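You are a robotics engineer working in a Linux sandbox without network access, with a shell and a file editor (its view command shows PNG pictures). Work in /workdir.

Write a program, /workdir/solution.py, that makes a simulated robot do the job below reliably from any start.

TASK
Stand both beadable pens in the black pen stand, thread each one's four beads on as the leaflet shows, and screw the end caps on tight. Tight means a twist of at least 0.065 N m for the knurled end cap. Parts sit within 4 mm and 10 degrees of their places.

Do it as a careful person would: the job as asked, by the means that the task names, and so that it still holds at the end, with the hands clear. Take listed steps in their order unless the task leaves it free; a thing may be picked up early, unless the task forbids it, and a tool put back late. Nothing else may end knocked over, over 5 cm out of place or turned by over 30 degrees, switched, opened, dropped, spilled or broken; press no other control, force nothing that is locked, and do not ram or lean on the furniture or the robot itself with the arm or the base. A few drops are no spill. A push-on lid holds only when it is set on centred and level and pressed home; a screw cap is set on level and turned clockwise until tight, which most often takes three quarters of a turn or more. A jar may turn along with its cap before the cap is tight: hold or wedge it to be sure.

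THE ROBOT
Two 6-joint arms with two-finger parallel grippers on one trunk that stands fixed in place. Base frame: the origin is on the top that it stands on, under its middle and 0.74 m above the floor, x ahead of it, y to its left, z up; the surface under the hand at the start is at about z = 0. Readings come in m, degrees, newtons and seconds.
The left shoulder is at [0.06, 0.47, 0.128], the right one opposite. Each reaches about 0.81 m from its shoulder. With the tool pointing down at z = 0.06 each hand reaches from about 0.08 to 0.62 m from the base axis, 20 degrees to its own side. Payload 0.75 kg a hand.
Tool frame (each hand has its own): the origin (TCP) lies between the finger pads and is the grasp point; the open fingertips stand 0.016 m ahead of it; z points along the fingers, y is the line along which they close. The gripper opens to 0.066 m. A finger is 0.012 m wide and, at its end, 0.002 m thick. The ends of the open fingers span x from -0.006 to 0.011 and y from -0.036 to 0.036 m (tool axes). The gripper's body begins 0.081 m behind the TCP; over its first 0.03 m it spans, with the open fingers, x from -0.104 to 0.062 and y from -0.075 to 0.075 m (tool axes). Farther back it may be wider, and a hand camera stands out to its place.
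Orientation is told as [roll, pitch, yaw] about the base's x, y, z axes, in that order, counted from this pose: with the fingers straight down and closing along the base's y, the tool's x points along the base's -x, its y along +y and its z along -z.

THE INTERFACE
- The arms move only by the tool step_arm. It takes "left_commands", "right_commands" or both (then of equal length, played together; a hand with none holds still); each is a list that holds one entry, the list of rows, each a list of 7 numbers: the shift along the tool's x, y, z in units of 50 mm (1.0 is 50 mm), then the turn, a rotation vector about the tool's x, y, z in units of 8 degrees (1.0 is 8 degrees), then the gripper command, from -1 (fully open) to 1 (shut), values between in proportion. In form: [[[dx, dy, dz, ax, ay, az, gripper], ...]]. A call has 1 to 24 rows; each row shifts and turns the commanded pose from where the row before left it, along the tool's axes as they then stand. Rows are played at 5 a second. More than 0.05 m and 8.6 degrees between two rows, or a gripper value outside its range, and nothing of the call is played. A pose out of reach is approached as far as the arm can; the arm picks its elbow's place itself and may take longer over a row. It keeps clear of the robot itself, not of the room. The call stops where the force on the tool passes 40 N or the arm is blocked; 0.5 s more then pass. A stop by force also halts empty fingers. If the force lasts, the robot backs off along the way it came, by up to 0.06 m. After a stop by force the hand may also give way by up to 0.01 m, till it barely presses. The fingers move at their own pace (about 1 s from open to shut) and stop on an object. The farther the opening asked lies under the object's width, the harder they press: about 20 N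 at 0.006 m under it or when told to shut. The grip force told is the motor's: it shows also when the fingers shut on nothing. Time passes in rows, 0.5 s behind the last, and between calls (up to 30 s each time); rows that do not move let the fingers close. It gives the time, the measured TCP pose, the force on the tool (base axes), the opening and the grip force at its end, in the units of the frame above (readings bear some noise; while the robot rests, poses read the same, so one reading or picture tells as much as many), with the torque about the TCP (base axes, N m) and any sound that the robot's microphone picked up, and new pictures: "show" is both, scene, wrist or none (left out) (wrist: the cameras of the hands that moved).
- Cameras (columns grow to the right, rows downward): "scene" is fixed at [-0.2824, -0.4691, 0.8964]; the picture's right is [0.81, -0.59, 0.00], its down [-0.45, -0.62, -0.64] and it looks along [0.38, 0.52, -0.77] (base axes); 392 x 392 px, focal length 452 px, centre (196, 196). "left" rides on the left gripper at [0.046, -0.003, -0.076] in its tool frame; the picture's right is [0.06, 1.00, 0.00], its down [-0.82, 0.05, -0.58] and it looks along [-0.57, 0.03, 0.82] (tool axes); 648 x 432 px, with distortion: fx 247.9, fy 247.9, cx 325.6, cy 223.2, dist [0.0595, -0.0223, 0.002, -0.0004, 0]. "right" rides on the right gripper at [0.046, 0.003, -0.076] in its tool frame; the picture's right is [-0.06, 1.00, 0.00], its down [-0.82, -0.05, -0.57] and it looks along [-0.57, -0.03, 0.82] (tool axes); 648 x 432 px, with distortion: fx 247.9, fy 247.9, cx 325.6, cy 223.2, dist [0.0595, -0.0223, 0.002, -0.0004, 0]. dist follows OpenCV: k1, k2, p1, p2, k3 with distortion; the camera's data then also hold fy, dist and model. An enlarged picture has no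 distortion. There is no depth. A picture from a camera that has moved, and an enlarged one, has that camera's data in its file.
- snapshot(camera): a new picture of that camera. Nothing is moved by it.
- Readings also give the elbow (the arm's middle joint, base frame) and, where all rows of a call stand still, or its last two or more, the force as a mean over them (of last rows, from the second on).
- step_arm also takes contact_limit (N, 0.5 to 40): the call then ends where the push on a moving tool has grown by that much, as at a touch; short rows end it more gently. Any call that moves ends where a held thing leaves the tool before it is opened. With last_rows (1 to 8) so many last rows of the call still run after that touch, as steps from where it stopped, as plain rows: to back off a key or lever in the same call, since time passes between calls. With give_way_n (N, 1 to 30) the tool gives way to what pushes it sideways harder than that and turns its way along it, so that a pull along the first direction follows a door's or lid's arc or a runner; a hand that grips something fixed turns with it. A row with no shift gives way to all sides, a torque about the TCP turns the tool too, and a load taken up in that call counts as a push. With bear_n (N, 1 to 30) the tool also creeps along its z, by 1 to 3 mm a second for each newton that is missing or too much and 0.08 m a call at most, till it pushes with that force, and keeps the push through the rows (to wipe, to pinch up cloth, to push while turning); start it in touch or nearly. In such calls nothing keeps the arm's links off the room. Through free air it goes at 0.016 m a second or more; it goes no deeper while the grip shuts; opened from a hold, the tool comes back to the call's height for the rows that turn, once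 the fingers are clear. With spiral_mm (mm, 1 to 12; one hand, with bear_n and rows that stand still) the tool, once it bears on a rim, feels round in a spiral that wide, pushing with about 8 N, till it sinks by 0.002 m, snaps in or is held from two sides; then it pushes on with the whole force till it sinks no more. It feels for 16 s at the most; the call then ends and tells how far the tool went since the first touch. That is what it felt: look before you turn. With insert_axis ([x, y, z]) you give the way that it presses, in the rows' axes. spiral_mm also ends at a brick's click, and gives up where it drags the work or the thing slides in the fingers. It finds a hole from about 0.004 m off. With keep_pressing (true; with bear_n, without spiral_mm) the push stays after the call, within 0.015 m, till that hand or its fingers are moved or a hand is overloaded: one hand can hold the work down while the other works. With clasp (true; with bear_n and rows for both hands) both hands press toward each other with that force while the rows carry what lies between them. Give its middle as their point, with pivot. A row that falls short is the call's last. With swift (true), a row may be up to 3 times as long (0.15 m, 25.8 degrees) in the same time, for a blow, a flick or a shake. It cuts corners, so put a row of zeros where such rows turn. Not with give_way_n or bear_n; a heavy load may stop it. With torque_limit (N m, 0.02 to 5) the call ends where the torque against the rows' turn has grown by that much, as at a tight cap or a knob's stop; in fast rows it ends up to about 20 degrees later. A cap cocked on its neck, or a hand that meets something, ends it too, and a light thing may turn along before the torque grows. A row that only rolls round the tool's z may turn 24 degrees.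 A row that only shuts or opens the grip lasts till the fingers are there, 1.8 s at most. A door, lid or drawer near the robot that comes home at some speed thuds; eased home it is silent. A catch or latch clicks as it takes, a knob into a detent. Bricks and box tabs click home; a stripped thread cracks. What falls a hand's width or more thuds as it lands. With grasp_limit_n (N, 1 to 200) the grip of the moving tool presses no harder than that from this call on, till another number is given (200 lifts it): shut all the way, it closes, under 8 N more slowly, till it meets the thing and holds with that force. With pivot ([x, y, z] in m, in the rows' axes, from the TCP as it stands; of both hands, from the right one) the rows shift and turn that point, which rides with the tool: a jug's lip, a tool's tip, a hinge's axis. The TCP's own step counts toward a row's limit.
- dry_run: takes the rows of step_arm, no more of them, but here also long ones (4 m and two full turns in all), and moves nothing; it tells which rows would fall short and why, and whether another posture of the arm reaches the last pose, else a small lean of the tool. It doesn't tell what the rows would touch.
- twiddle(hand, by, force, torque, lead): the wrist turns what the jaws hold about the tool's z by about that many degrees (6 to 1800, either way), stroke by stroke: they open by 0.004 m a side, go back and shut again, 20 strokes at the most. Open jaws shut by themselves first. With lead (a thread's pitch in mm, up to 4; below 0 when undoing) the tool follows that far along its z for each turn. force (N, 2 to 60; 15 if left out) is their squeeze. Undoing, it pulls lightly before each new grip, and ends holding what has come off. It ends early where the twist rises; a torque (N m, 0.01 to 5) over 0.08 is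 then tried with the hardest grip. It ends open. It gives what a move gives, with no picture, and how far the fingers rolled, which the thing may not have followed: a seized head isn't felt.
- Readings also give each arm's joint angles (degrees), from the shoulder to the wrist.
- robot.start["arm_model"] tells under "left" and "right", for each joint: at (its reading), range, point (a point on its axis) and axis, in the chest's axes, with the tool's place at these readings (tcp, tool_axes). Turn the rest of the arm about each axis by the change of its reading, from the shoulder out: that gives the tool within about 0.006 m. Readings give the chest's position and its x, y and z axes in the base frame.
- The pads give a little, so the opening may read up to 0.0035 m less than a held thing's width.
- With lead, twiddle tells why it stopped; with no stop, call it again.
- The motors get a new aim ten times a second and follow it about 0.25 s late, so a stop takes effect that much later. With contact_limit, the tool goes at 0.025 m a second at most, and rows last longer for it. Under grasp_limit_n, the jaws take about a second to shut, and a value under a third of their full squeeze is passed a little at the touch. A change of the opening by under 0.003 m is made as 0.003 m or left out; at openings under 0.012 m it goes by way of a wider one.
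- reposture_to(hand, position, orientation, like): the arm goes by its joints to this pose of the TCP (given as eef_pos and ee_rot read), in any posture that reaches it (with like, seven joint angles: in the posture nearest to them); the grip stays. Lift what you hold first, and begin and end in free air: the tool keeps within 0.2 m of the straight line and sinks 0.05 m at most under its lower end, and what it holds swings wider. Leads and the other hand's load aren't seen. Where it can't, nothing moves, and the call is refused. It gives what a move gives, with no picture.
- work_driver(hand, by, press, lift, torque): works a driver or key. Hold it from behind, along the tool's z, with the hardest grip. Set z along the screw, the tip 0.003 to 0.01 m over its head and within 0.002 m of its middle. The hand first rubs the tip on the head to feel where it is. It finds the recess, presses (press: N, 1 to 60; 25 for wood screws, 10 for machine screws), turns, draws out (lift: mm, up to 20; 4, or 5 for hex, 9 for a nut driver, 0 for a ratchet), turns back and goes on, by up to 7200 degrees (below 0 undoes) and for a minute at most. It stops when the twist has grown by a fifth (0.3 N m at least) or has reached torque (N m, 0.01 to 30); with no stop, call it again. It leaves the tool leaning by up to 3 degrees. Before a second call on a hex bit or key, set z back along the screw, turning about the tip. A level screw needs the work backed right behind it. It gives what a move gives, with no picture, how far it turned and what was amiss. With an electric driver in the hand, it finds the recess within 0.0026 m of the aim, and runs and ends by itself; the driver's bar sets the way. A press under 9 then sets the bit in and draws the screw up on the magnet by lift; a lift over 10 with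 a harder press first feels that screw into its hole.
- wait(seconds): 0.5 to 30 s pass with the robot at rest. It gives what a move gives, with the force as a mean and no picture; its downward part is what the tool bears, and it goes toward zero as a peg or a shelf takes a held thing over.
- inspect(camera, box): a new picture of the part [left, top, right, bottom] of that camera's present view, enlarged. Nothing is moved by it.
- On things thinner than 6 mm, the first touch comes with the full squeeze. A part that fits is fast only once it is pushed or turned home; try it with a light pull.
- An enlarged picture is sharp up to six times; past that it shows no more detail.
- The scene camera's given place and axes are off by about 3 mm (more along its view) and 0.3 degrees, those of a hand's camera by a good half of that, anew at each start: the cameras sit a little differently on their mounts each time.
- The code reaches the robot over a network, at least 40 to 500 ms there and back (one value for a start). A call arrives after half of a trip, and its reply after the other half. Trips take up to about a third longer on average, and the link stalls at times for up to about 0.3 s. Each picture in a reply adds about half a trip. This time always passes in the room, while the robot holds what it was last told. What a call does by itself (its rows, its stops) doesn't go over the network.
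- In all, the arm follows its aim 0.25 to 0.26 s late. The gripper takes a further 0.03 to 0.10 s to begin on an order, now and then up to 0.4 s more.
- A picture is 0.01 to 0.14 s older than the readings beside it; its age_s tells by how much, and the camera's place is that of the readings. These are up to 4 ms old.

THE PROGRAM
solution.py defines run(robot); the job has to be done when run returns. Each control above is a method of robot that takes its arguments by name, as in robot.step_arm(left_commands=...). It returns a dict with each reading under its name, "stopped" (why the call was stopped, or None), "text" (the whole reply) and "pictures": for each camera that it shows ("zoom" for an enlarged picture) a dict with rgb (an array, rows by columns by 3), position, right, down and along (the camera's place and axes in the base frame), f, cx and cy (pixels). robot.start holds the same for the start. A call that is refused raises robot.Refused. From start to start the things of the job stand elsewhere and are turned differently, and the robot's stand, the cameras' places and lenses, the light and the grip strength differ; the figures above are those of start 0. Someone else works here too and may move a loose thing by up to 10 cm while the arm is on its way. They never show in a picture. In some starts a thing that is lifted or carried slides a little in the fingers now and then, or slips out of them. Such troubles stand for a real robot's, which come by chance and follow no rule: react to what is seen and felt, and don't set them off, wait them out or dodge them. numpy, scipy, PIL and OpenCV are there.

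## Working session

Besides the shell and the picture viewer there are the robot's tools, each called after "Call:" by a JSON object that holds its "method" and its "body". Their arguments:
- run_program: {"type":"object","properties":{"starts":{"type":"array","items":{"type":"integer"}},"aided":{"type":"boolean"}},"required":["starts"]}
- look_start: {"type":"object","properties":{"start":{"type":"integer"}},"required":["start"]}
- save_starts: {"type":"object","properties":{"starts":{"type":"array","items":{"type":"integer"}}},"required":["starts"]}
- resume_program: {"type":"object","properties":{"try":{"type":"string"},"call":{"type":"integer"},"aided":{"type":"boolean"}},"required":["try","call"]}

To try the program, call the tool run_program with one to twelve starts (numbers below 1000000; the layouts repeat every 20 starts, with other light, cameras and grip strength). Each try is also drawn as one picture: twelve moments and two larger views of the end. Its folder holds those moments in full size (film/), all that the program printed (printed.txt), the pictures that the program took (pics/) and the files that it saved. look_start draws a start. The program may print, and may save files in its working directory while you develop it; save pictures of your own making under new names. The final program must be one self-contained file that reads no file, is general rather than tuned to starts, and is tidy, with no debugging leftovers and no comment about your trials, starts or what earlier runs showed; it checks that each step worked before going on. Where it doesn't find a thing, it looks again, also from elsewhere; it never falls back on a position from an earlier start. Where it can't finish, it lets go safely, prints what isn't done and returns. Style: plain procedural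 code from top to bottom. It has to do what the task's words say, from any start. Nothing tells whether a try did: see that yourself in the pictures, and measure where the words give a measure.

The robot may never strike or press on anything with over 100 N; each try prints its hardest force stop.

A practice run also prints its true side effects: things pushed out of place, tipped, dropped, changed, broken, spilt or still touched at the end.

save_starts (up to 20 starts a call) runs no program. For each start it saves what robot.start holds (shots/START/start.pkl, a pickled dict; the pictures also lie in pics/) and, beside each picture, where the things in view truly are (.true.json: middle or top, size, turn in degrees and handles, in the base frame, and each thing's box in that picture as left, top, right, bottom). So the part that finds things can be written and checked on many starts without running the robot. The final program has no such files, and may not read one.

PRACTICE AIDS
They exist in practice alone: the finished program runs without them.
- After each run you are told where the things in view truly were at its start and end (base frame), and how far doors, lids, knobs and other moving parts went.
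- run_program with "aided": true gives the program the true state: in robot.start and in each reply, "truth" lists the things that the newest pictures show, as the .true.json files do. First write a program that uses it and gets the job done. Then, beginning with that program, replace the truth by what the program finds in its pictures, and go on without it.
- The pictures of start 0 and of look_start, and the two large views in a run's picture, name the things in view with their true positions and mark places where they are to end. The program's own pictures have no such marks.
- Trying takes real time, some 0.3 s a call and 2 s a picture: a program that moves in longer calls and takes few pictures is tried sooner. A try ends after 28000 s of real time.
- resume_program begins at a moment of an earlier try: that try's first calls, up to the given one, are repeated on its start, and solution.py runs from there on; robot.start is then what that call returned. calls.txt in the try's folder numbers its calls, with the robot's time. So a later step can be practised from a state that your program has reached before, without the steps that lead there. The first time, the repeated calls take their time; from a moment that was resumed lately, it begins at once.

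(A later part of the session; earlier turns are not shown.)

```bash
cd /workdir/dev; cat src/50_find.py
```

```text
# Finding things. Colours are given as their shares of red, green and blue.

COLOURS = [("red", 0.65, 0.17), ("green", 0.24, 0.5), ("blue", 0.18, 0.27), ("purple", 0.36, 0.2),
           ("yellow", 0.51, 0.38), ("white", 0.34, 0.34), ("white", 0.42, 0.34), ("pink", 0.46, 0.245),
           ("teal", 0.17, 0.43)]
METALS = {("spacer", "yellow"): "gold", ("spacer", "white"): "silver", ("cap", "yellow"): "cap",
          ("cap", "white"): "cap"}
FORMS = {"red": "round", "green": "round", "blue": "round", "purple": "round", "yellow": "faceted", "white": "faceted",
         "gold": "spacer", "silver": "spacer", "cap": "cap"}
LEAST_MATCH = {"round": 52, "faceted": 75, "spacer": 52, "cap": 56}
HALF_HEIGHT = {"round": 8 * MM, "faceted": 7 * MM, "spacer": 4 * MM, "cap": 7 * MM}
BARREL, BARREL_TOP, ROD_TIP, PEN_POINT = 18 * MM, 33 * MM, 96 * MM, -40 * MM


def colour_shares(arm, rgb):
    balanced = (rgb + 1.0) / np.median(arm["greys"], 0)
    return balanced / balanced.sum(-1, keepdims=True)


def colour_index(arm, rgb):
    return norm(colour_shares(arm, rgb)[..., None, :] - np.array([[r, g, 1 - r - g] for _, r, g in COLOURS])).argmin(-1)


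def colour_within(view, corners):
    """The name of the most vivid colour that shows on a convex solid; glare and holes are paler."""
    patch = patch_of(view, corners.mean(0))
    inside = np.zeros(patch["seen"].shape, np.uint8)
    blot(patch, inside, corners, 0)
    rgb = patch["rgb"][(inside > 0) & patch["seen"]]
    if len(rgb) < 20:
        return None
    paleness = colour_shares(view["arm"], rgb + 9).min(1)
    return COLOURS[colour_index(view["arm"], rgb[paleness <= np.percentile(paleness, 15)].mean(0))][0]


def on_near_end(view, pose, form, radii):
    """The pixels of circles on the end of a part that faces the camera."""
    height = np.sign((view["camera"][0] - pose[0]) @ pose[1][:, 2]) * HALF_HEIGHT[form] / MM
    return project(view, spread(pose, np.array([ring(radius, height, 16) for radius in radii])))


def name_of(view, form, pose):
    """The name of the part of this form that shows at a pose; None if no such part has that colour."""
    colour = colour_within(view, spread(pose, 0.9 * SHAPES[form][0]["corners"]))
    name = METALS.get((form, colour), colour)
    return name if FORMS.get(name) == form else None


def stack_height(pen):
    return BARREL_TOP + sum(2 * HALF_HEIGHT[part["form"]] for part in pen["stack"])


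def shape_of(thing):
    if thing["form"] != "pen":
        return SHAPES[thing["form"]]
    shape, height = SHAPES["pen"][:2], BARREL_TOP
    for part in thing["stack"]:
        body = SHAPES[part["form"]][0]
        if part["form"] == "faceted":
            body = lathe([(0.96 * r, h) for r, h in FACETED], (5.2,))
        shape = shape + [lifted(body, height + HALF_HEIGHT[part["form"]])]
        height += 2 * HALF_HEIGHT[part["form"]]
    if height < ROD_TIP:
        shape = shape + [lathe([(2, height / MM), (2, 95), (1, 96)])]
    return shape + ([] if thing["sunk"] else PEN_FOOT)


def lowest(thing, R):
    """How far the thing, so turned, reaches below its origin."""
    return -min((part["corners"] @ R[2]).min() for part in shape_of(thing))


def settled(world, view, part, pose):
    """The pose moved along the line of sight to where the part rests on what is under it."""
    eye = view["camera"][0]
    point = pose[0]
    for _ in range(2):
        height = floor_under(world, point) + lowest(part, pose[1])
        point = eye + (pose[0] - eye) * (height - eye[2]) / (pose[0][2] - eye[2])
    return point, pose[1]


def roundness(image, seen):
    """How much a picture of the table, in cells of 1 mm, looks like the outline of a part round each cell."""
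    ways, steps = edge_ways(image, 16) * seen, np.arange(-10, 11)
    offsets, support = steps + 1j * steps[:, None], []
    for quarter in range(4):
        radial = np.exp(2j * np.angle(offsets))
        arcs = radial * (np.abs(np.abs(offsets) - 7.5) < 2.5) * np.maximum((radial * 1j ** quarter).real, 0) ** 2
        arcs /= np.abs(arcs).sum()
        support.append(cv2.filter2D(ways.real, -1, arcs.real) + cv2.filter2D(ways.imag, -1, arcs.imag))
    return cv2.GaussianBlur(np.sort(support, 0)[:2].mean(0) * seen, (0, 0), 1)


def past_boxes(view, boxes):
    """The view with these boxes marked as hiding."""
    hidden = view["hidden"].copy()
    for middle, R, half, rounding in boxes:
        corners = spread((middle, R), np.vstack([rectangle(2000, 2000, z) for z in (-1000, 1000)]) * half)
        if ((corners - view["camera"][0]) @ view["camera"][1][:, 2]).max() > 0.05:
            blot(view, hidden, corners, 0.8 * rounding)
    return {**view, "hidden": hidden}


def spots_in(world, view, centre):
    """The places round a centre, on the table or on top of the stand and the blocks, where a part may lie."""
    image, spots = cv2.GaussianBlur(view["rgb"].astype(np.float32), (0, 0), 0.7), []
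    view = past_boxes(view, fixtures(world) + [box for pen in world["pens"] for box in boxes_of(pen)])
    for level, covered in ((0.011, past_boxes(view, floors(world)[3:])), (0.056, view)):
        grid = table_grid(centre, (0.44, 0.44), MM, level)
        pixels = project(view, grid)
        scores = roundness(sample(image, pixels), in_sight(covered, pixels))
        peaks = (scores == cv2.dilate(scores, np.ones((15, 15)))) & (scores > 0.12)
        spots += [(score, spot) for score, spot in zip(scores[peaks], grid[peaks])
                  if abs(floor_under(world, spot) - level) < 0.02]
    return [spot for _, spot in sorted(spots, key=lambda spot: -spot[0])]


def forms_left(world):
    """The forms of the parts that are not on a pen yet."""
    placed = [part["name"] for pen in world["pens"] for part in pen["stack"] if part["name"] != "cap"]
    return sorted({form for name, form in FORMS.items() if name not in placed})


def axis_odds(form):
    """Parts mostly lie on an end, and never nearly so; caps lie on an end or on their side."""
    usual = (AXES[:, 2] > 0.999) | (AXES[:, 2] < 0.01) & (form == "cap")
    return np.where(usual, 8, -25 * ((AXES[:, 2] > np.cos(rad(20))) | (form == "cap")))


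def weigh(view, point, forms):
    """For each form that has its colour at a point: how well it matches with each axis, and the poses of those."""
    patch, weighed = patch_of(view, point), {}
    for form in forms if patch["seen"].mean() > 0.6 else []:
        scores, poses = match_shape(patch, form, AXES)
        scores += axis_odds(form) - LEAST_MATCH[form]
        if name_of(view, form, poses[scores.argmax()]):
            weighed[form] = scores, poses
    return weighed


def survey(robot, world, centre, lean, least=-8):
    """Looks at the table round a centre, from the side that lean points to, and notes the parts that are new and match
    at least so well. Gives the view of the whole, or None."""
    arm = employ(robot, world, nearer_arm(world, centre))
    if not go_and_face(robot, world, arm, centre, 0.32, lambda way, q: 4 * norm(way - unit(Z + lean))):
        return None
    whole = look(robot, arm, centre, 0.16)
    follow_board(world, whole, centre, 0.16)
    for spot in spots_in(world, whole, centre)[:12]:
        if all(norm(part["pose"][0] - spot) > 13 * MM for part in world["parts"]):
            view = look(robot, arm, spot, 0.02)
            weighed = weigh(view, spot, forms_left(world))
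            found = [(scores.max(), form, poses[scores.argmax()]) for form, (scores, poses) in weighed.items()]
            score, form, pose = max(found, key=lambda option: option[0], default=(-99, None, None))
            note("spot", spot, form and name_of(view, form, pose), score)
            if score > least:
                part = {"name": name_of(view, form, pose), "form": form, "sure": False, "places": []}
                world["parts"].append({**part, "pose": settled(world, view, part, pose)})
    return whole


def shows_hole(view, pose, form):
    middle, round_it = np.median(sample(view["rgb"], on_near_end(view, pose, form, (1.2, 4.6))), (1, 2))
    return middle < 0.55 * round_it


def examine(robot, world, part):
    """Looks at a part from near by, from as many sides as it takes to be sure of its name and its axis. Spacers and
    caps look alike, and of a cap an end has to show."""
    arm = employ(robot, world, nearer_arm(world, part["pose"][0]))
    totals, ways, mouth, misses = {}, [], np.zeros(3), 0

    def dislike(way, q):
        repeating = sum(3 * max(1 - norm(way - other) / 0.6, 0) for other in ways)
        return 4 * (1 - abs(way @ part["pose"][1][:, 2])) + repeating

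    while len(ways) < 6 and misses < 2 and go_and_face(robot, world, arm, part["pose"][0], 0.16, dislike):
        view = look(robot, arm, part["pose"][0], 0.02)
        ways.append(unit(view["camera"][0] - part["pose"][0]))
        weighed = weigh(view, part["pose"][0], [part["form"]] if part["places"] else forms_left(world))
        note("examine", part["name"], part["pose"], {n: s.max() for n, (s, p) in weighed.items()})
        if all(scores.max() < 0 for scores, _ in weighed.values()):
            misses += 1
            continue
        totals = {form: scores + (totals[form] - axis_odds(form) if form in totals else 0)
                  for form, (scores, _) in weighed.items()}
        form = max(totals, key=lambda form: totals[form].max())
        best = totals[form].argmax()
        point, R = fit([view], SHAPES[form], weighed[form][1][best], [2 * MM] * 3 + [0.03] * 3, 0.8 * MM)[0]
        name = name_of(view, form, (point, R))
        if not name:
            continue
        R = R if best else turn_between(R[:, 2], Z) @ R
        if abs(ways[-1] @ R[:, 2]) > 0.22:
            mouth += ways[-1] * (1 if shows_hole(view, (point, R), form) else -1)
        part.update(name=name, form=form, pose=(point, R @ DOWN if form == "cap" and mouth @ R[:, 2] > 0 else R))
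        rivals = [totals[other] for other in totals if other != form]
        rivals.append(totals[form][np.abs(AXES @ AXES[best]) < np.cos(rad(30))])
        wanted = min((6 - len(ways)) / 3, 1)
        end_shows = abs(mouth @ R[:, 2]) > 0.2 + 0.25 * wanted
        plain = form in ("round", "faceted") or len(ways) > 1 and (form == "spacer" or end_shows)
        if plain and totals[form][best] - max(rival.max() for rival in rivals) > 10 * wanted:
            part["sure"] = True
            follow_board(world, look(robot, arm), point)
            note("examined", part["name"], part["pose"], mouth @ R[:, 2])
            return
    forget(world, part)


def forget(world, part):
    world["parts"] = [other for other in world["parts"] if other is not part]


def search_points(world, near):
    """Places to survey, and from which side: round a point, the boards, the whole table, then from other sides."""
    grid = [np.array([x, y, 0]) for x in (0.05, 0.2, 0.35) for y in np.arange(-0.45, 0.46, 0.18)]
    grid += [np.array([0.5, y, 0]) for y in (-0.45, -0.3, 0.3, 0.45)]
    boards = [board[0] + X * 0.02 for board in world["boards"].values()]
    points = [near * [1, 1, 0]]
    for group in (boards, grid):
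        points += sorted(group, key=lambda point: norm(point - near))
    leans = [-0.35 * X, 0.35 * Y, -0.35 * Y, 0.3 * X]
    return [(point, leans[(k + side) % 4])
            for side, some in enumerate((points[:9], points, points)) for k, point in enumerate(some)]


def locate(robot, world, name, near):
    """The loose part of that name that is nearest to a point, after as much looking as it takes; or None. Metal that
    mirrors the table shows faintly, so the longer it takes, the fainter a likeness is followed up."""
    for count, place in enumerate([None, *search_points(world, near)]):
        if place:
            survey(robot, world, *place, -8 if FORMS[name] == "round" else max(-7 - 2 * count, -16))
        alike = [part for part in world["parts"] if (part["form"] == "round") == (FORMS[name] == "round")]
        alike = [part for part in alike if part["name"] == name or part["form"] != "round"]
        for part in sorted(alike, key=lambda part: (part["name"] != name, norm(part["pose"][0] - near))):
            if not part["sure"]:
                examine(robot, world, part)
            if part["sure"] and part["name"] == name:
                return part
    return None


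def sight_part(view, part, pose, least=0.9):
    """The part's exact pose near an expected one; None if it isn't there. In the fingers it may have turned, but it
    stays between them, and other colours show through its hole. A cap's mirroring side tells little about its axis."""
    axis, is_cap, held = pose[1][:, 2], part["form"] == "cap", part is view["arm"]["load"]
    axes = AXES[AXES[:, 2] > np.cos(rad(25 if held else 1))] @ turn_between(Z, axis).T
    scores, poses = match_shape(patch_of(view, pose[0]), part["form"], axes, view["tool"][1][:, 1] * held)
    guess = poses[(scores - (0.8 if is_cap else 0.1) * angle_between(axes, axis)).argmax()]
    doubt = [2 * MM] * 3 + [rad(3.5 if held and not is_cap else 1)] * 3
    found, share, _ = fit([view], shape_of(part), guess, doubt, 0.8 * MM)
    note("sight", part["name"], pose, found, scores.max(), share, name_of(view, part["form"], found))
    there = scores.max() / LEAST_MATCH[part["form"]] + share > least
    return found if there and (held or name_of(view, part["form"], found) == part["name"]) else None


def pen_points(pose, low=0.0, high=ROD_TIP):
    return spread(pose, np.outer([low, high], Z))


def sight_pen(views, pen, pose, lean):
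    """The pen's exact pose near an expected one that may lean wrong by so many degrees, with the share of its edges
    that was found."""
    leans = [turn(rad([a, b, 0])) for a in range(-12, 13, 3) for b in range(-12, 13, 3) if np.hypot(a, b) <= lean]
    guesses = [holding(Z * BARREL, spread(pose, Z * BARREL), pose[1] @ R) for R in leans]
    doubt = [1.5 * MM] * 3 + [rad(1.5 + lean / 6)] * 3
    found = seek(views, shape_of(pen), guesses, (7, 7, 2) if pen["sunk"] else (5, 5, 5), doubt)
    note("pen", pen["name"], len(views), shape_of(pen), *found, pose)
    return found


def sight_stand(world, views, guess):
    """Sets the stand's pose if it shows near a guess; tells whether it does."""
    guesses = [compose(guess, level_pose(0, 0, 0, rad(yaw))) for yaw in np.arange(-4.5, 5, 1.5)]
    pose, share = seek(views, STAND, guesses, (7, 7, 0), [2 * MM, 2 * MM, MM, 0.003, 0.003, 0.02])
    note("stand", 0, share, pose)
    if share > 0.45:
        world["stand"] = level_pose(*pose[0][:2], 0, turn_of(pose[1])[2])
        for pen in world["pens"]:
            if pen["seated"]:
                pen["pose"] = seat_of(world, pen)
    return share > 0.45


def find_stand(world, views, centre, extent):
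    guess, score = find_rectangle(views, (0.056, 0.14), 0.048, centre, extent, rad(np.arange(-60, 61, 3)))
    return score > 0.4 and sight_stand(world, views, guess)


def seat_of(world, pen):
    return compose(world["stand"], (np.array([0, pen["hole"], 0.048]), np.eye(3)))


def refind_stand(robot, world, arm):
    """Looks for the stand anew, from three sides."""
    centre, views = world["stand"][0] if world["stand"] else workplace(world), []
    for lean in (-0.3 * X, 0.3 * Y, -0.3 * Y):
        if go_and_face(robot, world, arm, centre + Z * 0.15, 0.22, lambda way, q: 4 * norm(way - unit(Z + lean))):
            views.append(past_load(look(robot, arm)))
    return bool(views) and find_stand(world, views, centre, (0.3, 0.3))


def holes(world):
    """The poses of a pen that stands in one of the holes."""
    blocks = [compose(board, level_pose(0.058, 0, 0.05, 0)) for board in world["boards"].values()]
    return blocks + [seat_of(world, pen) for pen in world["pens"]]


def pen_views(robot, world, arm, middle, radius, count):
    """Slanting views of all that is within a radius of a point, each from another side."""
    views = []

    def dislike(way, q):
        return 4 * way[2] + sum(3 * max(1 - norm(way - unit(view["camera"][0] - middle)) / 0.9, 0) for view in views)

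    while len(views) < count and go_and_face(robot, world, arm, middle, 0.12 + radius, dislike):
        views.append(past_load(look(robot, arm, middle, radius)))
    return views


def colour_mask(view, name):
    """1 where the view shows patches of that colour."""
    index = colour_index(view["arm"], cv2.GaussianBlur(view["rgb"].astype(np.float32), (0, 0), 1))
    mask = np.array([colour == name for colour, _, _ in COLOURS])[index] & (view["hidden"] == 0)
    return cv2.morphologyEx(mask.astype(np.uint8), cv2.MORPH_OPEN, np.ones((3, 3)))


def pen_guesses(world, views, pen, point):
    """The poses that a pen near a point may have, going by where the views show its colour: in a hole, or either way
    along that streak. Each comes with whether it is in a hole."""
    cells = (np.mgrid[-22:23, -22:23, :35].reshape(3, -1).T * 3 * MM + point * [1, 1, 0]).reshape(45, -1, 3)
    masks = [cv2.dilate(colour_mask(view, pen["name"]), np.ones((5, 5))) for view in views]
    votes = sum(sample(mask, project(view, cells)) for view, mask in zip(views, masks))
    counts = [np.sum(votes >= least) for least in (3, 2)]
    if not views or counts[1] < 40:
        return []
    cells = cells[votes >= (3 if counts[0] >= 40 else 2)]
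    cells = cells[norm(cells - np.median(cells, 0)) < 0.05]
    middle = cells.mean(0)
    axis = np.linalg.svd(cells - middle, full_matrices=False)[2][0]
    guesses = [(hole, True) for hole in holes(world) if norm(spread(hole, Z * BARREL) - middle) < 0.02]
    for way in [axis, -axis] + [Z] * bool(middle[2] > 0.05):
        top = np.percentile((cells - middle) @ way, 99)
        guesses.append(((middle + way * (top - BARREL_TOP), turn_between(Z, way)), False))
    return guesses


def examine_pen(robot, world, arm, pen, point):
    """Looks for the pen round a point, from three sides, and sets its pose; tells whether it is there."""
    hole = min(holes(world), key=lambda hole: norm((hole[0] - point)[:2]))
    pen["pose"] = hole if norm((hole[0] - point)[:2]) < 0.035 else level_pose(*point[:2], floor_under(world, point), 0)
    views = pen_views(robot, world, employ(robot, world, arm), spread(pen["pose"], Z * 0.035), 0.1, 3)
    pen.update(pose=None, seated=False, sure=False)
    for guess, sunk in pen_guesses(world, views, pen, point):
        pen["sunk"] = sunk
        pose, share = sight_pen(views, pen, guess, 0 if sunk else 12)
        if share > 0.45 and not sunk:
            rolled = [compose(pose, level_pose(0, 0, 0, roll)) for roll in rad(np.arange(0, 90, 10))]
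            fits = [fit(views, shape_of(pen), other, [MM] * 3 + [0.05] * 3, 1.2 * MM)[:2] for other in rolled]
            pose, share = max(fits, key=lambda option: option[1])
        note("found pen", pen["name"], guess, pose, share, sunk)
        if share > 0.55:
            pen.update(pose=pose, sure=True, seated=sunk and norm(pose[0] - seat_of(world, pen)[0]) < 0.01)
            body = stacked(boxes_of(pen))
            world["parts"] = [part for part in world["parts"] if gaps(np.r_[part["pose"][0], 0][None], body).min() > 0]
            break
    return pen["sure"]


def pen_spots(world, view, pen):
    """The places on the table where a view shows patches that have the pen's colour and about its size."""
    mask = colour_mask(past_boxes(view, fixtures(world)), pen["name"])
    _, _, sizes, middles = cv2.connectedComponentsWithStats(cv2.morphologyEx(mask, cv2.MORPH_CLOSE, np.ones((11, 11))))
    eye, R = view["camera"]
    rays = np.c_[(middles[1:] - view["centre"]) / view["f"], np.ones(len(middles) - 1)] @ R.T
    spots = eye + rays * (0.02 - eye[2]) / np.minimum(rays[:, 2:], -0.1)
    areas = sizes[1:, 4] * (norm(spots - eye) / view["f"] / MM) ** 2
    return [spots[k] for k in np.argsort(-areas) if 90 < areas[k] < 1600][:2]


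def locate_pen(robot, world, pen, near):
    """The pen, after as much looking as it takes; or None."""
    if pen["sure"] or examine_pen(robot, world, nearer_arm(world, near), pen, near):
        return pen
    for place in search_points(world, near):
        view = survey(robot, world, *place)
        for spot in pen_spots(world, view, pen) if view else []:
            if examine_pen(robot, world, nearer_arm(world, spot), pen, spot):
                return pen
    return None
```

```bash
cd /workdir/dev; cat src/60_handle.py src/65_stuck.py
```

```text
# Taking things and setting them down. The fingers always close level and, where they can, across the thing's axis.
# A held thing's lean is the tool's pitch at which its axis would stand upright.

HOLDS = {"round": (3, 0, 10), "faceted": (3, 0, 11), "spacer": (3, 0, 14), "cap": (3, 0, 11), "pen": (3, 0, 8)}
WIDTHS = {"round": (0.012, 0.0183), "faceted": (0.011, 0.0185), "spacer": (0.004, 0.0154), "cap": (0.01, 0.015),
          "pen": (0.008, 0.0125)}
TOPPLING = {"round": 22, "faceted": 28, "spacer": 40, "cap": 36}  # let go at a greater tilt, a part falls onto its side
SQUEEZE = 15
PITCHES = np.arange(-50, 41, 10)
YAWS = np.arange(0, 360, 15)


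def middle_of(thing, pose):
    return spread(pose, Z * BARREL * (thing["form"] == "pen"))


def right_way_up(thing, in_hand):
    """Beads go on either way up, so their axis is taken to point toward the wrist."""
    flip = thing["form"] not in ("cap", "pen") and in_hand[1][:, 2] @ [-0.2, 0, 1] > 0
    return in_hand[0], in_hand[1] @ DOWN if flip else in_hand[1]


def lean_and_skew(in_hand):
    axis = in_hand[1][:, 2]
    return deg(np.arctan2(axis[0], -axis[2])), deg(np.arcsin(min(abs(axis[1]), 1)))


def tilt_cost(thing, tilt):
    """How much work is left with a thing that is set down at this tilt."""
    if thing["form"] == "pen":
        return abs(tilt - 90) / 5
    off_end = tilt if thing["form"] == "cap" else min(tilt, 180 - tilt)
    return off_end / 20 if off_end < TOPPLING[thing["form"]] else 3 + abs(tilt - 90) / 30


def approach(thing, pose):
    """The poses by which the tool comes to a thing; to a standing pen it comes from above its rod."""
    back = shifted(pose, pose[1][:, 2] * -0.035)
    stands = thing["form"] == "pen" and thing["pose"] is not None and thing["pose"][1][2, 2] > 0.9
    return [shifted(back, Z * 0.065)] * bool(stands) + [back, shifted(pose, pose[1][:, 2] * -0.012), pose]


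def setbacks(thing, arm, R):
    """How often this arm, turned about like this, has failed with the thing."""
    return sum(name == arm["name"] and norm(turn_of(R @ other.T)) < rad(22) for name, other in thing["failures"])


def fitting_in(world, arm, thing, pose, boxes):
    """How awkward it is to open and shut the fingers round a thing, with the pose and the opening that it takes.
    A finger that catches one of a board's pins would drag the board along."""
    best = np.inf, pose, None
    for extra, opening in ((0, 0.032), (0.6, 0.025)):
        widths = opening, 0.022, WIDTHS[thing["form"]][1]
        balls = np.unique(np.vstack([hand_balls(width) for width in widths]), axis=0)
        for higher in (0, 1.5, 3.5):
            at = shifted(pose, Z * higher * MM)
            room = gaps(moved_balls(at, balls), stacked(pins(world))).min()
            cost = extra + higher / 4 + 4 * max(1 - room / 0.005, 0) ** 2
            if cost < best[0]:
                cost += trouble(arm, [shifted(at, Z * 0.04), *approach(thing, at)], balls, boxes)
                best = min(best, (cost, at, opening), key=lambda option: option[0])
    return best


def choose_grasp(world, thing, pen):
    """The easiest way to take a thing and get on with it: how awkward it is, and the arm, its pose and the opening."""
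    form, axis, options = thing["form"], thing["pose"][1][:, 2], []
    for arm in world["arms"]:
        for yaw in YAWS + deg(np.arctan2(axis[1], axis[0])):
            for pitch in PITCHES:
                pose = holding(np.multiply(HOLDS[form], MM), middle_of(thing, thing["pose"]), tool_turn(yaw, pitch))
                in_hand = right_way_up(thing, compose(inverse(pose), thing["pose"]))
                lean, skew = lean_and_skew(in_hand)
                if form == "pen" and (skew > 18 or 12 < lean < 38 or abs(lean) > 120):
                    continue
                left = np.cos(rad(skew)) * np.cos(rad(lean - np.clip(lean, -45, 40)))
                detour = 4 + (0 if form == "pen" else tilt_cost(thing, deg(np.arccos(left))))
                cost = strain(arm, joints_for(arm, pose)) + (pitch / 45) ** 2 + min(skew, 30) / 20 + 0.2 * arm["parked"]
                cost += setbacks(thing, arm, pose[1]) + 4 * (18 < skew < 72 and form != "round")
                options.append((cost + (0 if can_mount(thing, in_hand) else detour), cost, detour, arm, pose, in_hand))
    best, boxes, onward = (np.inf, None), obstacles(world, thing), {}
    for least, cost, detour, arm, pose, in_hand in sorted(options, key=lambda option: option[0]):
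        if least >= best[0]:
            break
        key = arm["name"], *np.round(in_hand[1][:, 0 if form == "pen" else 2:].ravel() * 20)
        if key not in onward:
            onward[key] = choose_mounting(world, arm, thing, in_hand, pen)[0]
        cost += min(onward[key], detour)
        if cost < best[0]:
            awkward, pose, opening = fitting_in(world, arm, thing, pose, boxes)
            best = min(best, (cost + awkward, (arm, pose, opening)), key=lambda option: option[0])
    return best


def sight_thing(robot, arm, thing, pose):
    """The exact pose of a pen or part near an expected one, from where the hand is; None if it isn't there."""
    if thing["form"] != "pen":
        return sight_part(look(robot, arm, pose[0], 0.02), thing, pose)
    held = thing is arm["load"]
    view = look(robot, arm, pen_points(pose, PEN_POINT, 0.05 if held else ROD_TIP), 0.016)
    for slid in (0, -0.01, 0.01) if held else (0,):
        found, share = sight_pen([view], thing, shifted(pose, pose[1][:, 2] * slid), 12 if held else 0)
        if share > 0.5:
            return found
    return None


def holds(arm):
    narrowest, widest = WIDTHS[arm["load"]["form"]] if arm["load"] else (0, 0)
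    return narrowest < arm["width"] < widest


def sight_load(robot, arm):
    """Sets how the load lies in the fingers; tells whether it was seen there. One picture tells little about depth
    and about small turns of a part, so these count by half."""
    load = arm["load"]
    found = sight_thing(robot, arm, load, compose(tool_pose(arm), load["in_hand"])) if holds(arm) else None
    if found:
        point, R = right_way_up(load, compose(inverse(tool_pose(arm)), found))
        ray, before = unit(middle_of(load, (point, R)) - arm["camera"][0]), load["in_hand"][1][:, 2]
        if load["form"] != "pen" and angle_between(R[:, 2], before) < 10:
            R = turn_between(R[:, 2], unit(R[:, 2] + before)) @ R
        load["in_hand"] = point - 0.5 * ray * ((point - load["in_hand"][0]) @ ray), R
        note("load", load["name"], load["in_hand"], arm["width"])
    return found is not None


def from_pins(world, point):
    """The gap between a bead at a point and the nearest pin."""
    return gaps(np.r_[point, 9 * MM][None], stacked(pins(world))).min()


def lifts_alone(robot, world, arm, thing):
    """Lifts the gripped thing a little, and tells whether the board stayed down. If it didn't, as when one of its
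    pins is caught, the hand goes down again."""
    point = thing["pose"][0]
    if not thing["snags"] and from_pins(world, point) > 6 * MM:
        return True
    start, before = tool_pose(arm), follow_board(world, look(robot, arm), point)
    slide(robot, arm, shifted(start, Z * 0.022))
    after = follow_board({"boards": dict(world["boards"])}, look(robot, arm), point)
    note("lift", before, after)
    if (not thing["snags"]) if before is None else (after is not None and after[2] < before[2] + 2.5 * MM):
        return True
    thing["snags"].append(point)
    slide(robot, arm, start)
    return False


def pick(robot, world, thing, arm, pose, opening, comes_off=lifts_alone):
    """Takes a thing with the tool at a pose, and lifts it; tells whether it did."""
    fix_aim(robot, arm)
    set_opening(robot, arm, opening)
    found = not travel(robot, world, arm, approach(thing, pose)[0]) and sight_thing(robot, arm, thing, thing["pose"])
    if not found:
        return False
    shift = middle_of(thing, found) - middle_of(thing, thing["pose"])
    shift[2] = np.clip(shift[2], -0.5 * MM, 3 * MM)
    *_, near, pose = approach(thing, shifted(pose, shift))
    thing["pose"], hold = found, np.multiply(HOLDS[thing["form"]], MM)
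    stopped = move_through(robot, arm, approach(thing, pose)[1:-1])
    if not stopped:
        trim(robot, arm, hold, spread(near, hold), 2 * MM, 3 * MM)
        error = trim(robot, arm, hold, spread(pose, hold), 1.2 * MM, 1.2 * MM)
        stopped = norm(error) > 3.5 * MM
    if not stopped:
        set_opening(robot, arm, 0.0, grasp_limit_n=SQUEEZE)
    note("closed", thing["name"], stopped, arm["width"], compose(inverse(tool_pose(arm)), found))
    (point, R), (narrowest, widest) = compose(inverse(tool_pose(arm)), found), WIDTHS[thing["form"]]
    if stopped or not narrowest < arm["width"] < widest or not comes_off(robot, world, arm, thing):
        withdraw(robot, arm, thing, opening)
        return False
    if lean_and_skew((point, R))[1] < 30 and thing["form"] != "round":
        R = turn_between(R[:, 2], unit(R[:, 2] * [1, 0, 1])) @ R
    point = point - Y * middle_of(thing, (point, R))[1]
    thing.update(in_hand=right_way_up(thing, (point, R)), pose=None, sunk=False)
    arm["load"] = thing
    rise(robot, arm, pose[0][2] + (0.06 if thing["form"] == "pen" else 0.04))
    sight_load(robot, arm)
    return True


def rise(robot, arm, height):
    """Lifts the tool straight up to a height."""
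    pose = tool_pose(arm)
    return slide(robot, arm, shifted(pose, Z * max(height - pose[0][2], 0)))


def move_through(robot, arm, poses):
    for pose in poses:
        stopped = slide(robot, arm, pose)
        if stopped:
            return stopped
    return None


def withdraw(robot, arm, thing, opening):
    """Opens the fingers and draws them back the way they came."""
    arm["load"] = None
    set_opening(robot, arm, opening)
    move_through(robot, arm, approach(thing, tool_pose(arm))[-3::-1])


def free_spots(world, arm, pen):
    """Level, free places that this arm and the one by the pen both reach, with how poor each is, best first."""
    spots = table_grid(workplace(world), (0.32, 0.68), 0.02, 0).reshape(-1, 3)
    spots[:, 2] = floor_under(world, spots)
    size = 70 if arm["load"]["form"] == "pen" else 18
    level = np.all([floor_under(world, spots + step) == spots[:, 2] for step in ring(size, 0, 12)], 0)
    level &= spots[:, 2] < 0.02
    boxes, balls = obstacles(world), np.c_[spots + Z * 0.01, 0 * spots[:, 0]]
    room = gaps(balls, boxes)[:, 1 + len(world["boards"]):].min(1) - size * MM
    costs = np.where(level & (room > 0.005), 1.5 * np.maximum(1 - room / 0.04, 0) + 0.4 * (spots[:, 2] == 0), np.inf)
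    costs += 20 * np.maximum(0.1 - gaps(balls, stacked(fixtures(world))).min(1), 0)
    costs += 2 * norm(spots - tool_pose(arm)[0])
    for hand in (arm, nearer_arm(world, seat_of(world, pen)[0])):
        costs += (np.maximum(np.abs(norm((spots - hand["base"][0])[:, :2]) - 0.39) - 0.11, 0) / 0.06) ** 2
    chosen = []
    for k in np.argsort(costs):
        if len(chosen) < 8 and costs[k] < np.inf and all(norm(spots[k] - spot) > 0.05 for _, spot in chosen):
            tried = sum(norm(spots[k] - other) < 0.04 for other in arm["load"]["places"])
            chosen.append((costs[k] + 2 * tried, spots[k]))
    return chosen


def placing_on(world, arm, spot, pen):
    """The best way to put the load on a spot: how awkward it is, the tool's pose and the opening."""
    thing, options = arm["load"], []
    in_hand, outward = thing["in_hand"], unit((spot - nearer_arm(world, seat_of(world, pen)[0])["base"][0]) * [1, 1, 0])
    pitches = [*PITCHES, np.clip(lean_and_skew(in_hand)[0], -50, 40)]
    for R in (tool_turn(yaw, pitch) for yaw in YAWS for pitch in pitches):
        turned = R @ in_hand[1]
        cost = tilt_cost(thing, angle_between(turned[:, 2], Z)) + 2 * abs(turned[:, 2] @ outward) + 0.5 * (1 + R[2, 2])
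        target = (spot + Z * (lowest(thing, turned) + 0.8 * MM)) - (middle_of(thing, (0, turned)) * [1, 1, 0])
        options.append((cost, holding(in_hand[0], target, R)))
    best, boxes = (np.inf, None, None), obstacles(world)
    for cost, pose in sorted(options, key=lambda option: option[0]):
        if cost < best[0] and cost + strain(arm, joints_for(arm, pose)) < best[0]:
            awkward, pose, opening = fitting_in(world, arm, thing, pose, boxes)
            best = min(best, (cost + awkward, pose, opening), key=lambda option: option[0])
    return best


def set_down(robot, world, arm, pen):
    """Puts the load on a free spot, where and as it is easiest to take next time; tells whether it did."""
    thing, options = arm["load"], []
    for poor, spot in free_spots(world, arm, pen):
        awkward, pose, opening = placing_on(world, arm, spot, pen)
        if pose:
            onward = choose_grasp(world, {**thing, "pose": compose(pose, thing["in_hand"])}, pen)[0]
            options.append((poor + awkward + min(onward, 20), pose, opening))
    for _, pose, opening in sorted(options, key=lambda option: option[0])[:3]:
        note("set down", thing["name"], (_, (pose, opening)))
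        if holds(arm) and not travel(robot, world, arm, shifted(pose, Z * 0.03)) and holds(arm):
            hold = thing["in_hand"][0]
            slide(robot, arm, shifted(pose, Z * 0.01))
            trim(robot, arm, hold, spread(pose, hold), 3 * MM, 1.2 * MM)
            thing["pose"] = compose(tool_pose(arm), thing["in_hand"])
            thing["places"].append(thing["pose"][0])
            withdraw(robot, arm, thing, opening)
            return True
    return False


# Freeing a part that is stuck on one of a board's pins. One hand holds the board down, and the other pulls. Its
# fingers close about in line with the pin, so that the part can't tip out of them.

FINGER_END = np.array([3, 0, 17]) * MM
PRESS = 25


def pressings(world, arm, point):
    """The poses in which an arm's shut fingers can hold the board down beside a point, each with how awkward it is and
    the arm's balls. The nearer the board's middle they bear, the less does a pull at that point tip it."""
    board = inverse(min(world["boards"].values(), key=lambda board: norm(board[0] - point)))
    boxes, balls, options = obstacles(world), hand_balls(0), []
    for step in np.vstack([ring(radius, 0, 12) for radius in (35, 50, 70)]):
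        spot = point * [1, 1, 0] + step + Z * 6 * MM
        beyond, tipping = ((np.abs(spread(board, at)[:2]) - [0.09, 0.08]).max() for at in (spot, spot + 1.25 * step))
        for R in [tool_turn(yaw, pitch) for yaw in YAWS for pitch in (-55, -40, 40, 55)] * bool(beyond < -0.015):
            pose = holding(FINGER_END, spot, R)
            if R[:, 2] @ unit(step) < -0.2:
                poses = [drawn_back(pose), shifted(pose, Z * 8 * MM)]
                cost = 50 * max(tipping, 0) + trouble(arm, poses, balls, boxes)
                options += [(cost, pose, arm_balls(arm, joints_for(arm, pose), balls))] * bool(cost < np.inf)
    return sorted(options, key=lambda option: option[0])


def drawn_back(pose):
    return shifted(pose, Z * 0.01 - 0.04 * pose[1][:, 2])


def choose_pull(world, part):
    """The arm that pulls, with its pose and its opening, and the arm that holds the board, with its pose; or None."""
    point, boxes, best = part["pose"][0], obstacles(world, part), (np.inf, None)
    x, y, _ = min((pin[0] - point for pin in pins(world)), key=norm)
    yaws = deg(np.arctan2(y, x)) + np.array([-112.5, -67.5, 67.5, 112.5])
    for arm, helper in (world["arms"], world["arms"][::-1]):
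        presses = pressings(world, helper, point)
        for pitch, R in [(pitch, tool_turn(yaw, pitch)) for yaw in yaws for pitch in (0, -15, 15, -30, 30)]:
            awkward, pose, opening = fitting_in(world, arm, part, holding(np.array([3, 0, 10]) * MM, point, R), boxes)
            awkward += (pitch / 45) ** 2 + setbacks(part, arm, R)
            swept = np.vstack([arm_balls(arm, joints_for(arm, at), hand_balls(0.032))
                               for at in (pose, approach(part, pose)[0], shifted(pose, Z * 0.04))])
            for cost, press, balls in presses:
                if awkward + cost >= best[0]:
                    break
                room = (norm(swept[:, None, :3] - balls[:, :3]) - swept[:, None, 3] - balls[:, 3]).min()
                cost += awkward + 100 * max(0.03 - room, 0)
                if room > 0.012 and cost < best[0]:
                    best = cost, (arm, pose, opening, helper, press)
    note("pull", best[0], best[1] and (best[1][0]["name"], best[1][1], best[1][4]))
    return best[1]


def pulls_free(robot, world, arm, part):
    """Grips hard and pulls more and more; tells whether the part came off. If it didn't, the hand goes down again."""
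    set_opening(robot, arm, 0.0, grasp_limit_n=200)
    start = tool_pose(arm)
    for height in range(15, 61, 5):
        stopped = drive(robot, arm, [joints_for(arm, shifted(start, Z * height * MM))], 1.5 * MM)
        note("pulled", stopped, (tool_pose(arm)[0] - start[0]) / MM, push_on(arm), arm["width"])
        if stopped or arm["width"] < WIDTHS[part["form"]][0] or push_on(arm) < -PRESS:
            break
        if tool_pose(arm)[0][2] > start[0][2] + 0.02 and push_on(arm) > -6:
            return True
    part["snags"].append(start[0])
    if arm["width"] > WIDTHS[part["form"]][0]:
        slide(robot, arm, start)
    return False


def pull_off(robot, world, part, arm, pose, opening, helper, press):
    """Takes a stuck part with one arm while the helper holds its board down; tells whether it did."""
    fix_aim(robot, employ(robot, world, helper))
    set_opening(robot, helper, 0.0)
    if travel(robot, world, helper, drawn_back(press)):
        return False
    for depth in range(-8, 30, 4):
        if slide(robot, helper, shifted(press, -Z * depth * MM)) or push_on(helper) > PRESS:
            break
    note("press", depth, push_on(helper))
    arm["parked"] = False
    taken = push_on(helper) > PRESS / 2 and pick(robot, world, part, arm, pose, opening, pulls_free)
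    slide(robot, helper, drawn_back(press))
    employ(robot, world, arm)
    return taken


def seems_stuck(world, thing):
    """Whether a thing by a pin has taken the board along, or is a large bead that is neither on the pin nor off it."""
    gap = from_pins(world, thing["pose"][0])
    return gap < 0 if thing["snags"] else thing["form"] in ("round", "faceted") and -7 * MM < gap < -2.5 * MM


def take(robot, world, thing, pen):
    """Takes a thing in the easiest way; gives the arm that holds it, or None."""
    pull = seems_stuck(world, thing) and choose_pull(world, thing)
    choice = pull or choose_grasp(world, thing, pen)[1]
    note("grasp", thing["name"], 0, choice and (choice[0]["name"], *choice[1:3]))
    if not choice:
        return None
    arm, pose, opening, *_ = choice
    if pull:
        taken = pull_off(robot, world, thing, *pull)
    else:
        taken = pick(robot, world, thing, employ(robot, world, arm), pose, opening)
    if not taken:
        thing["failures"].append((arm["name"], pose[1]))
    return arm if taken else None
```

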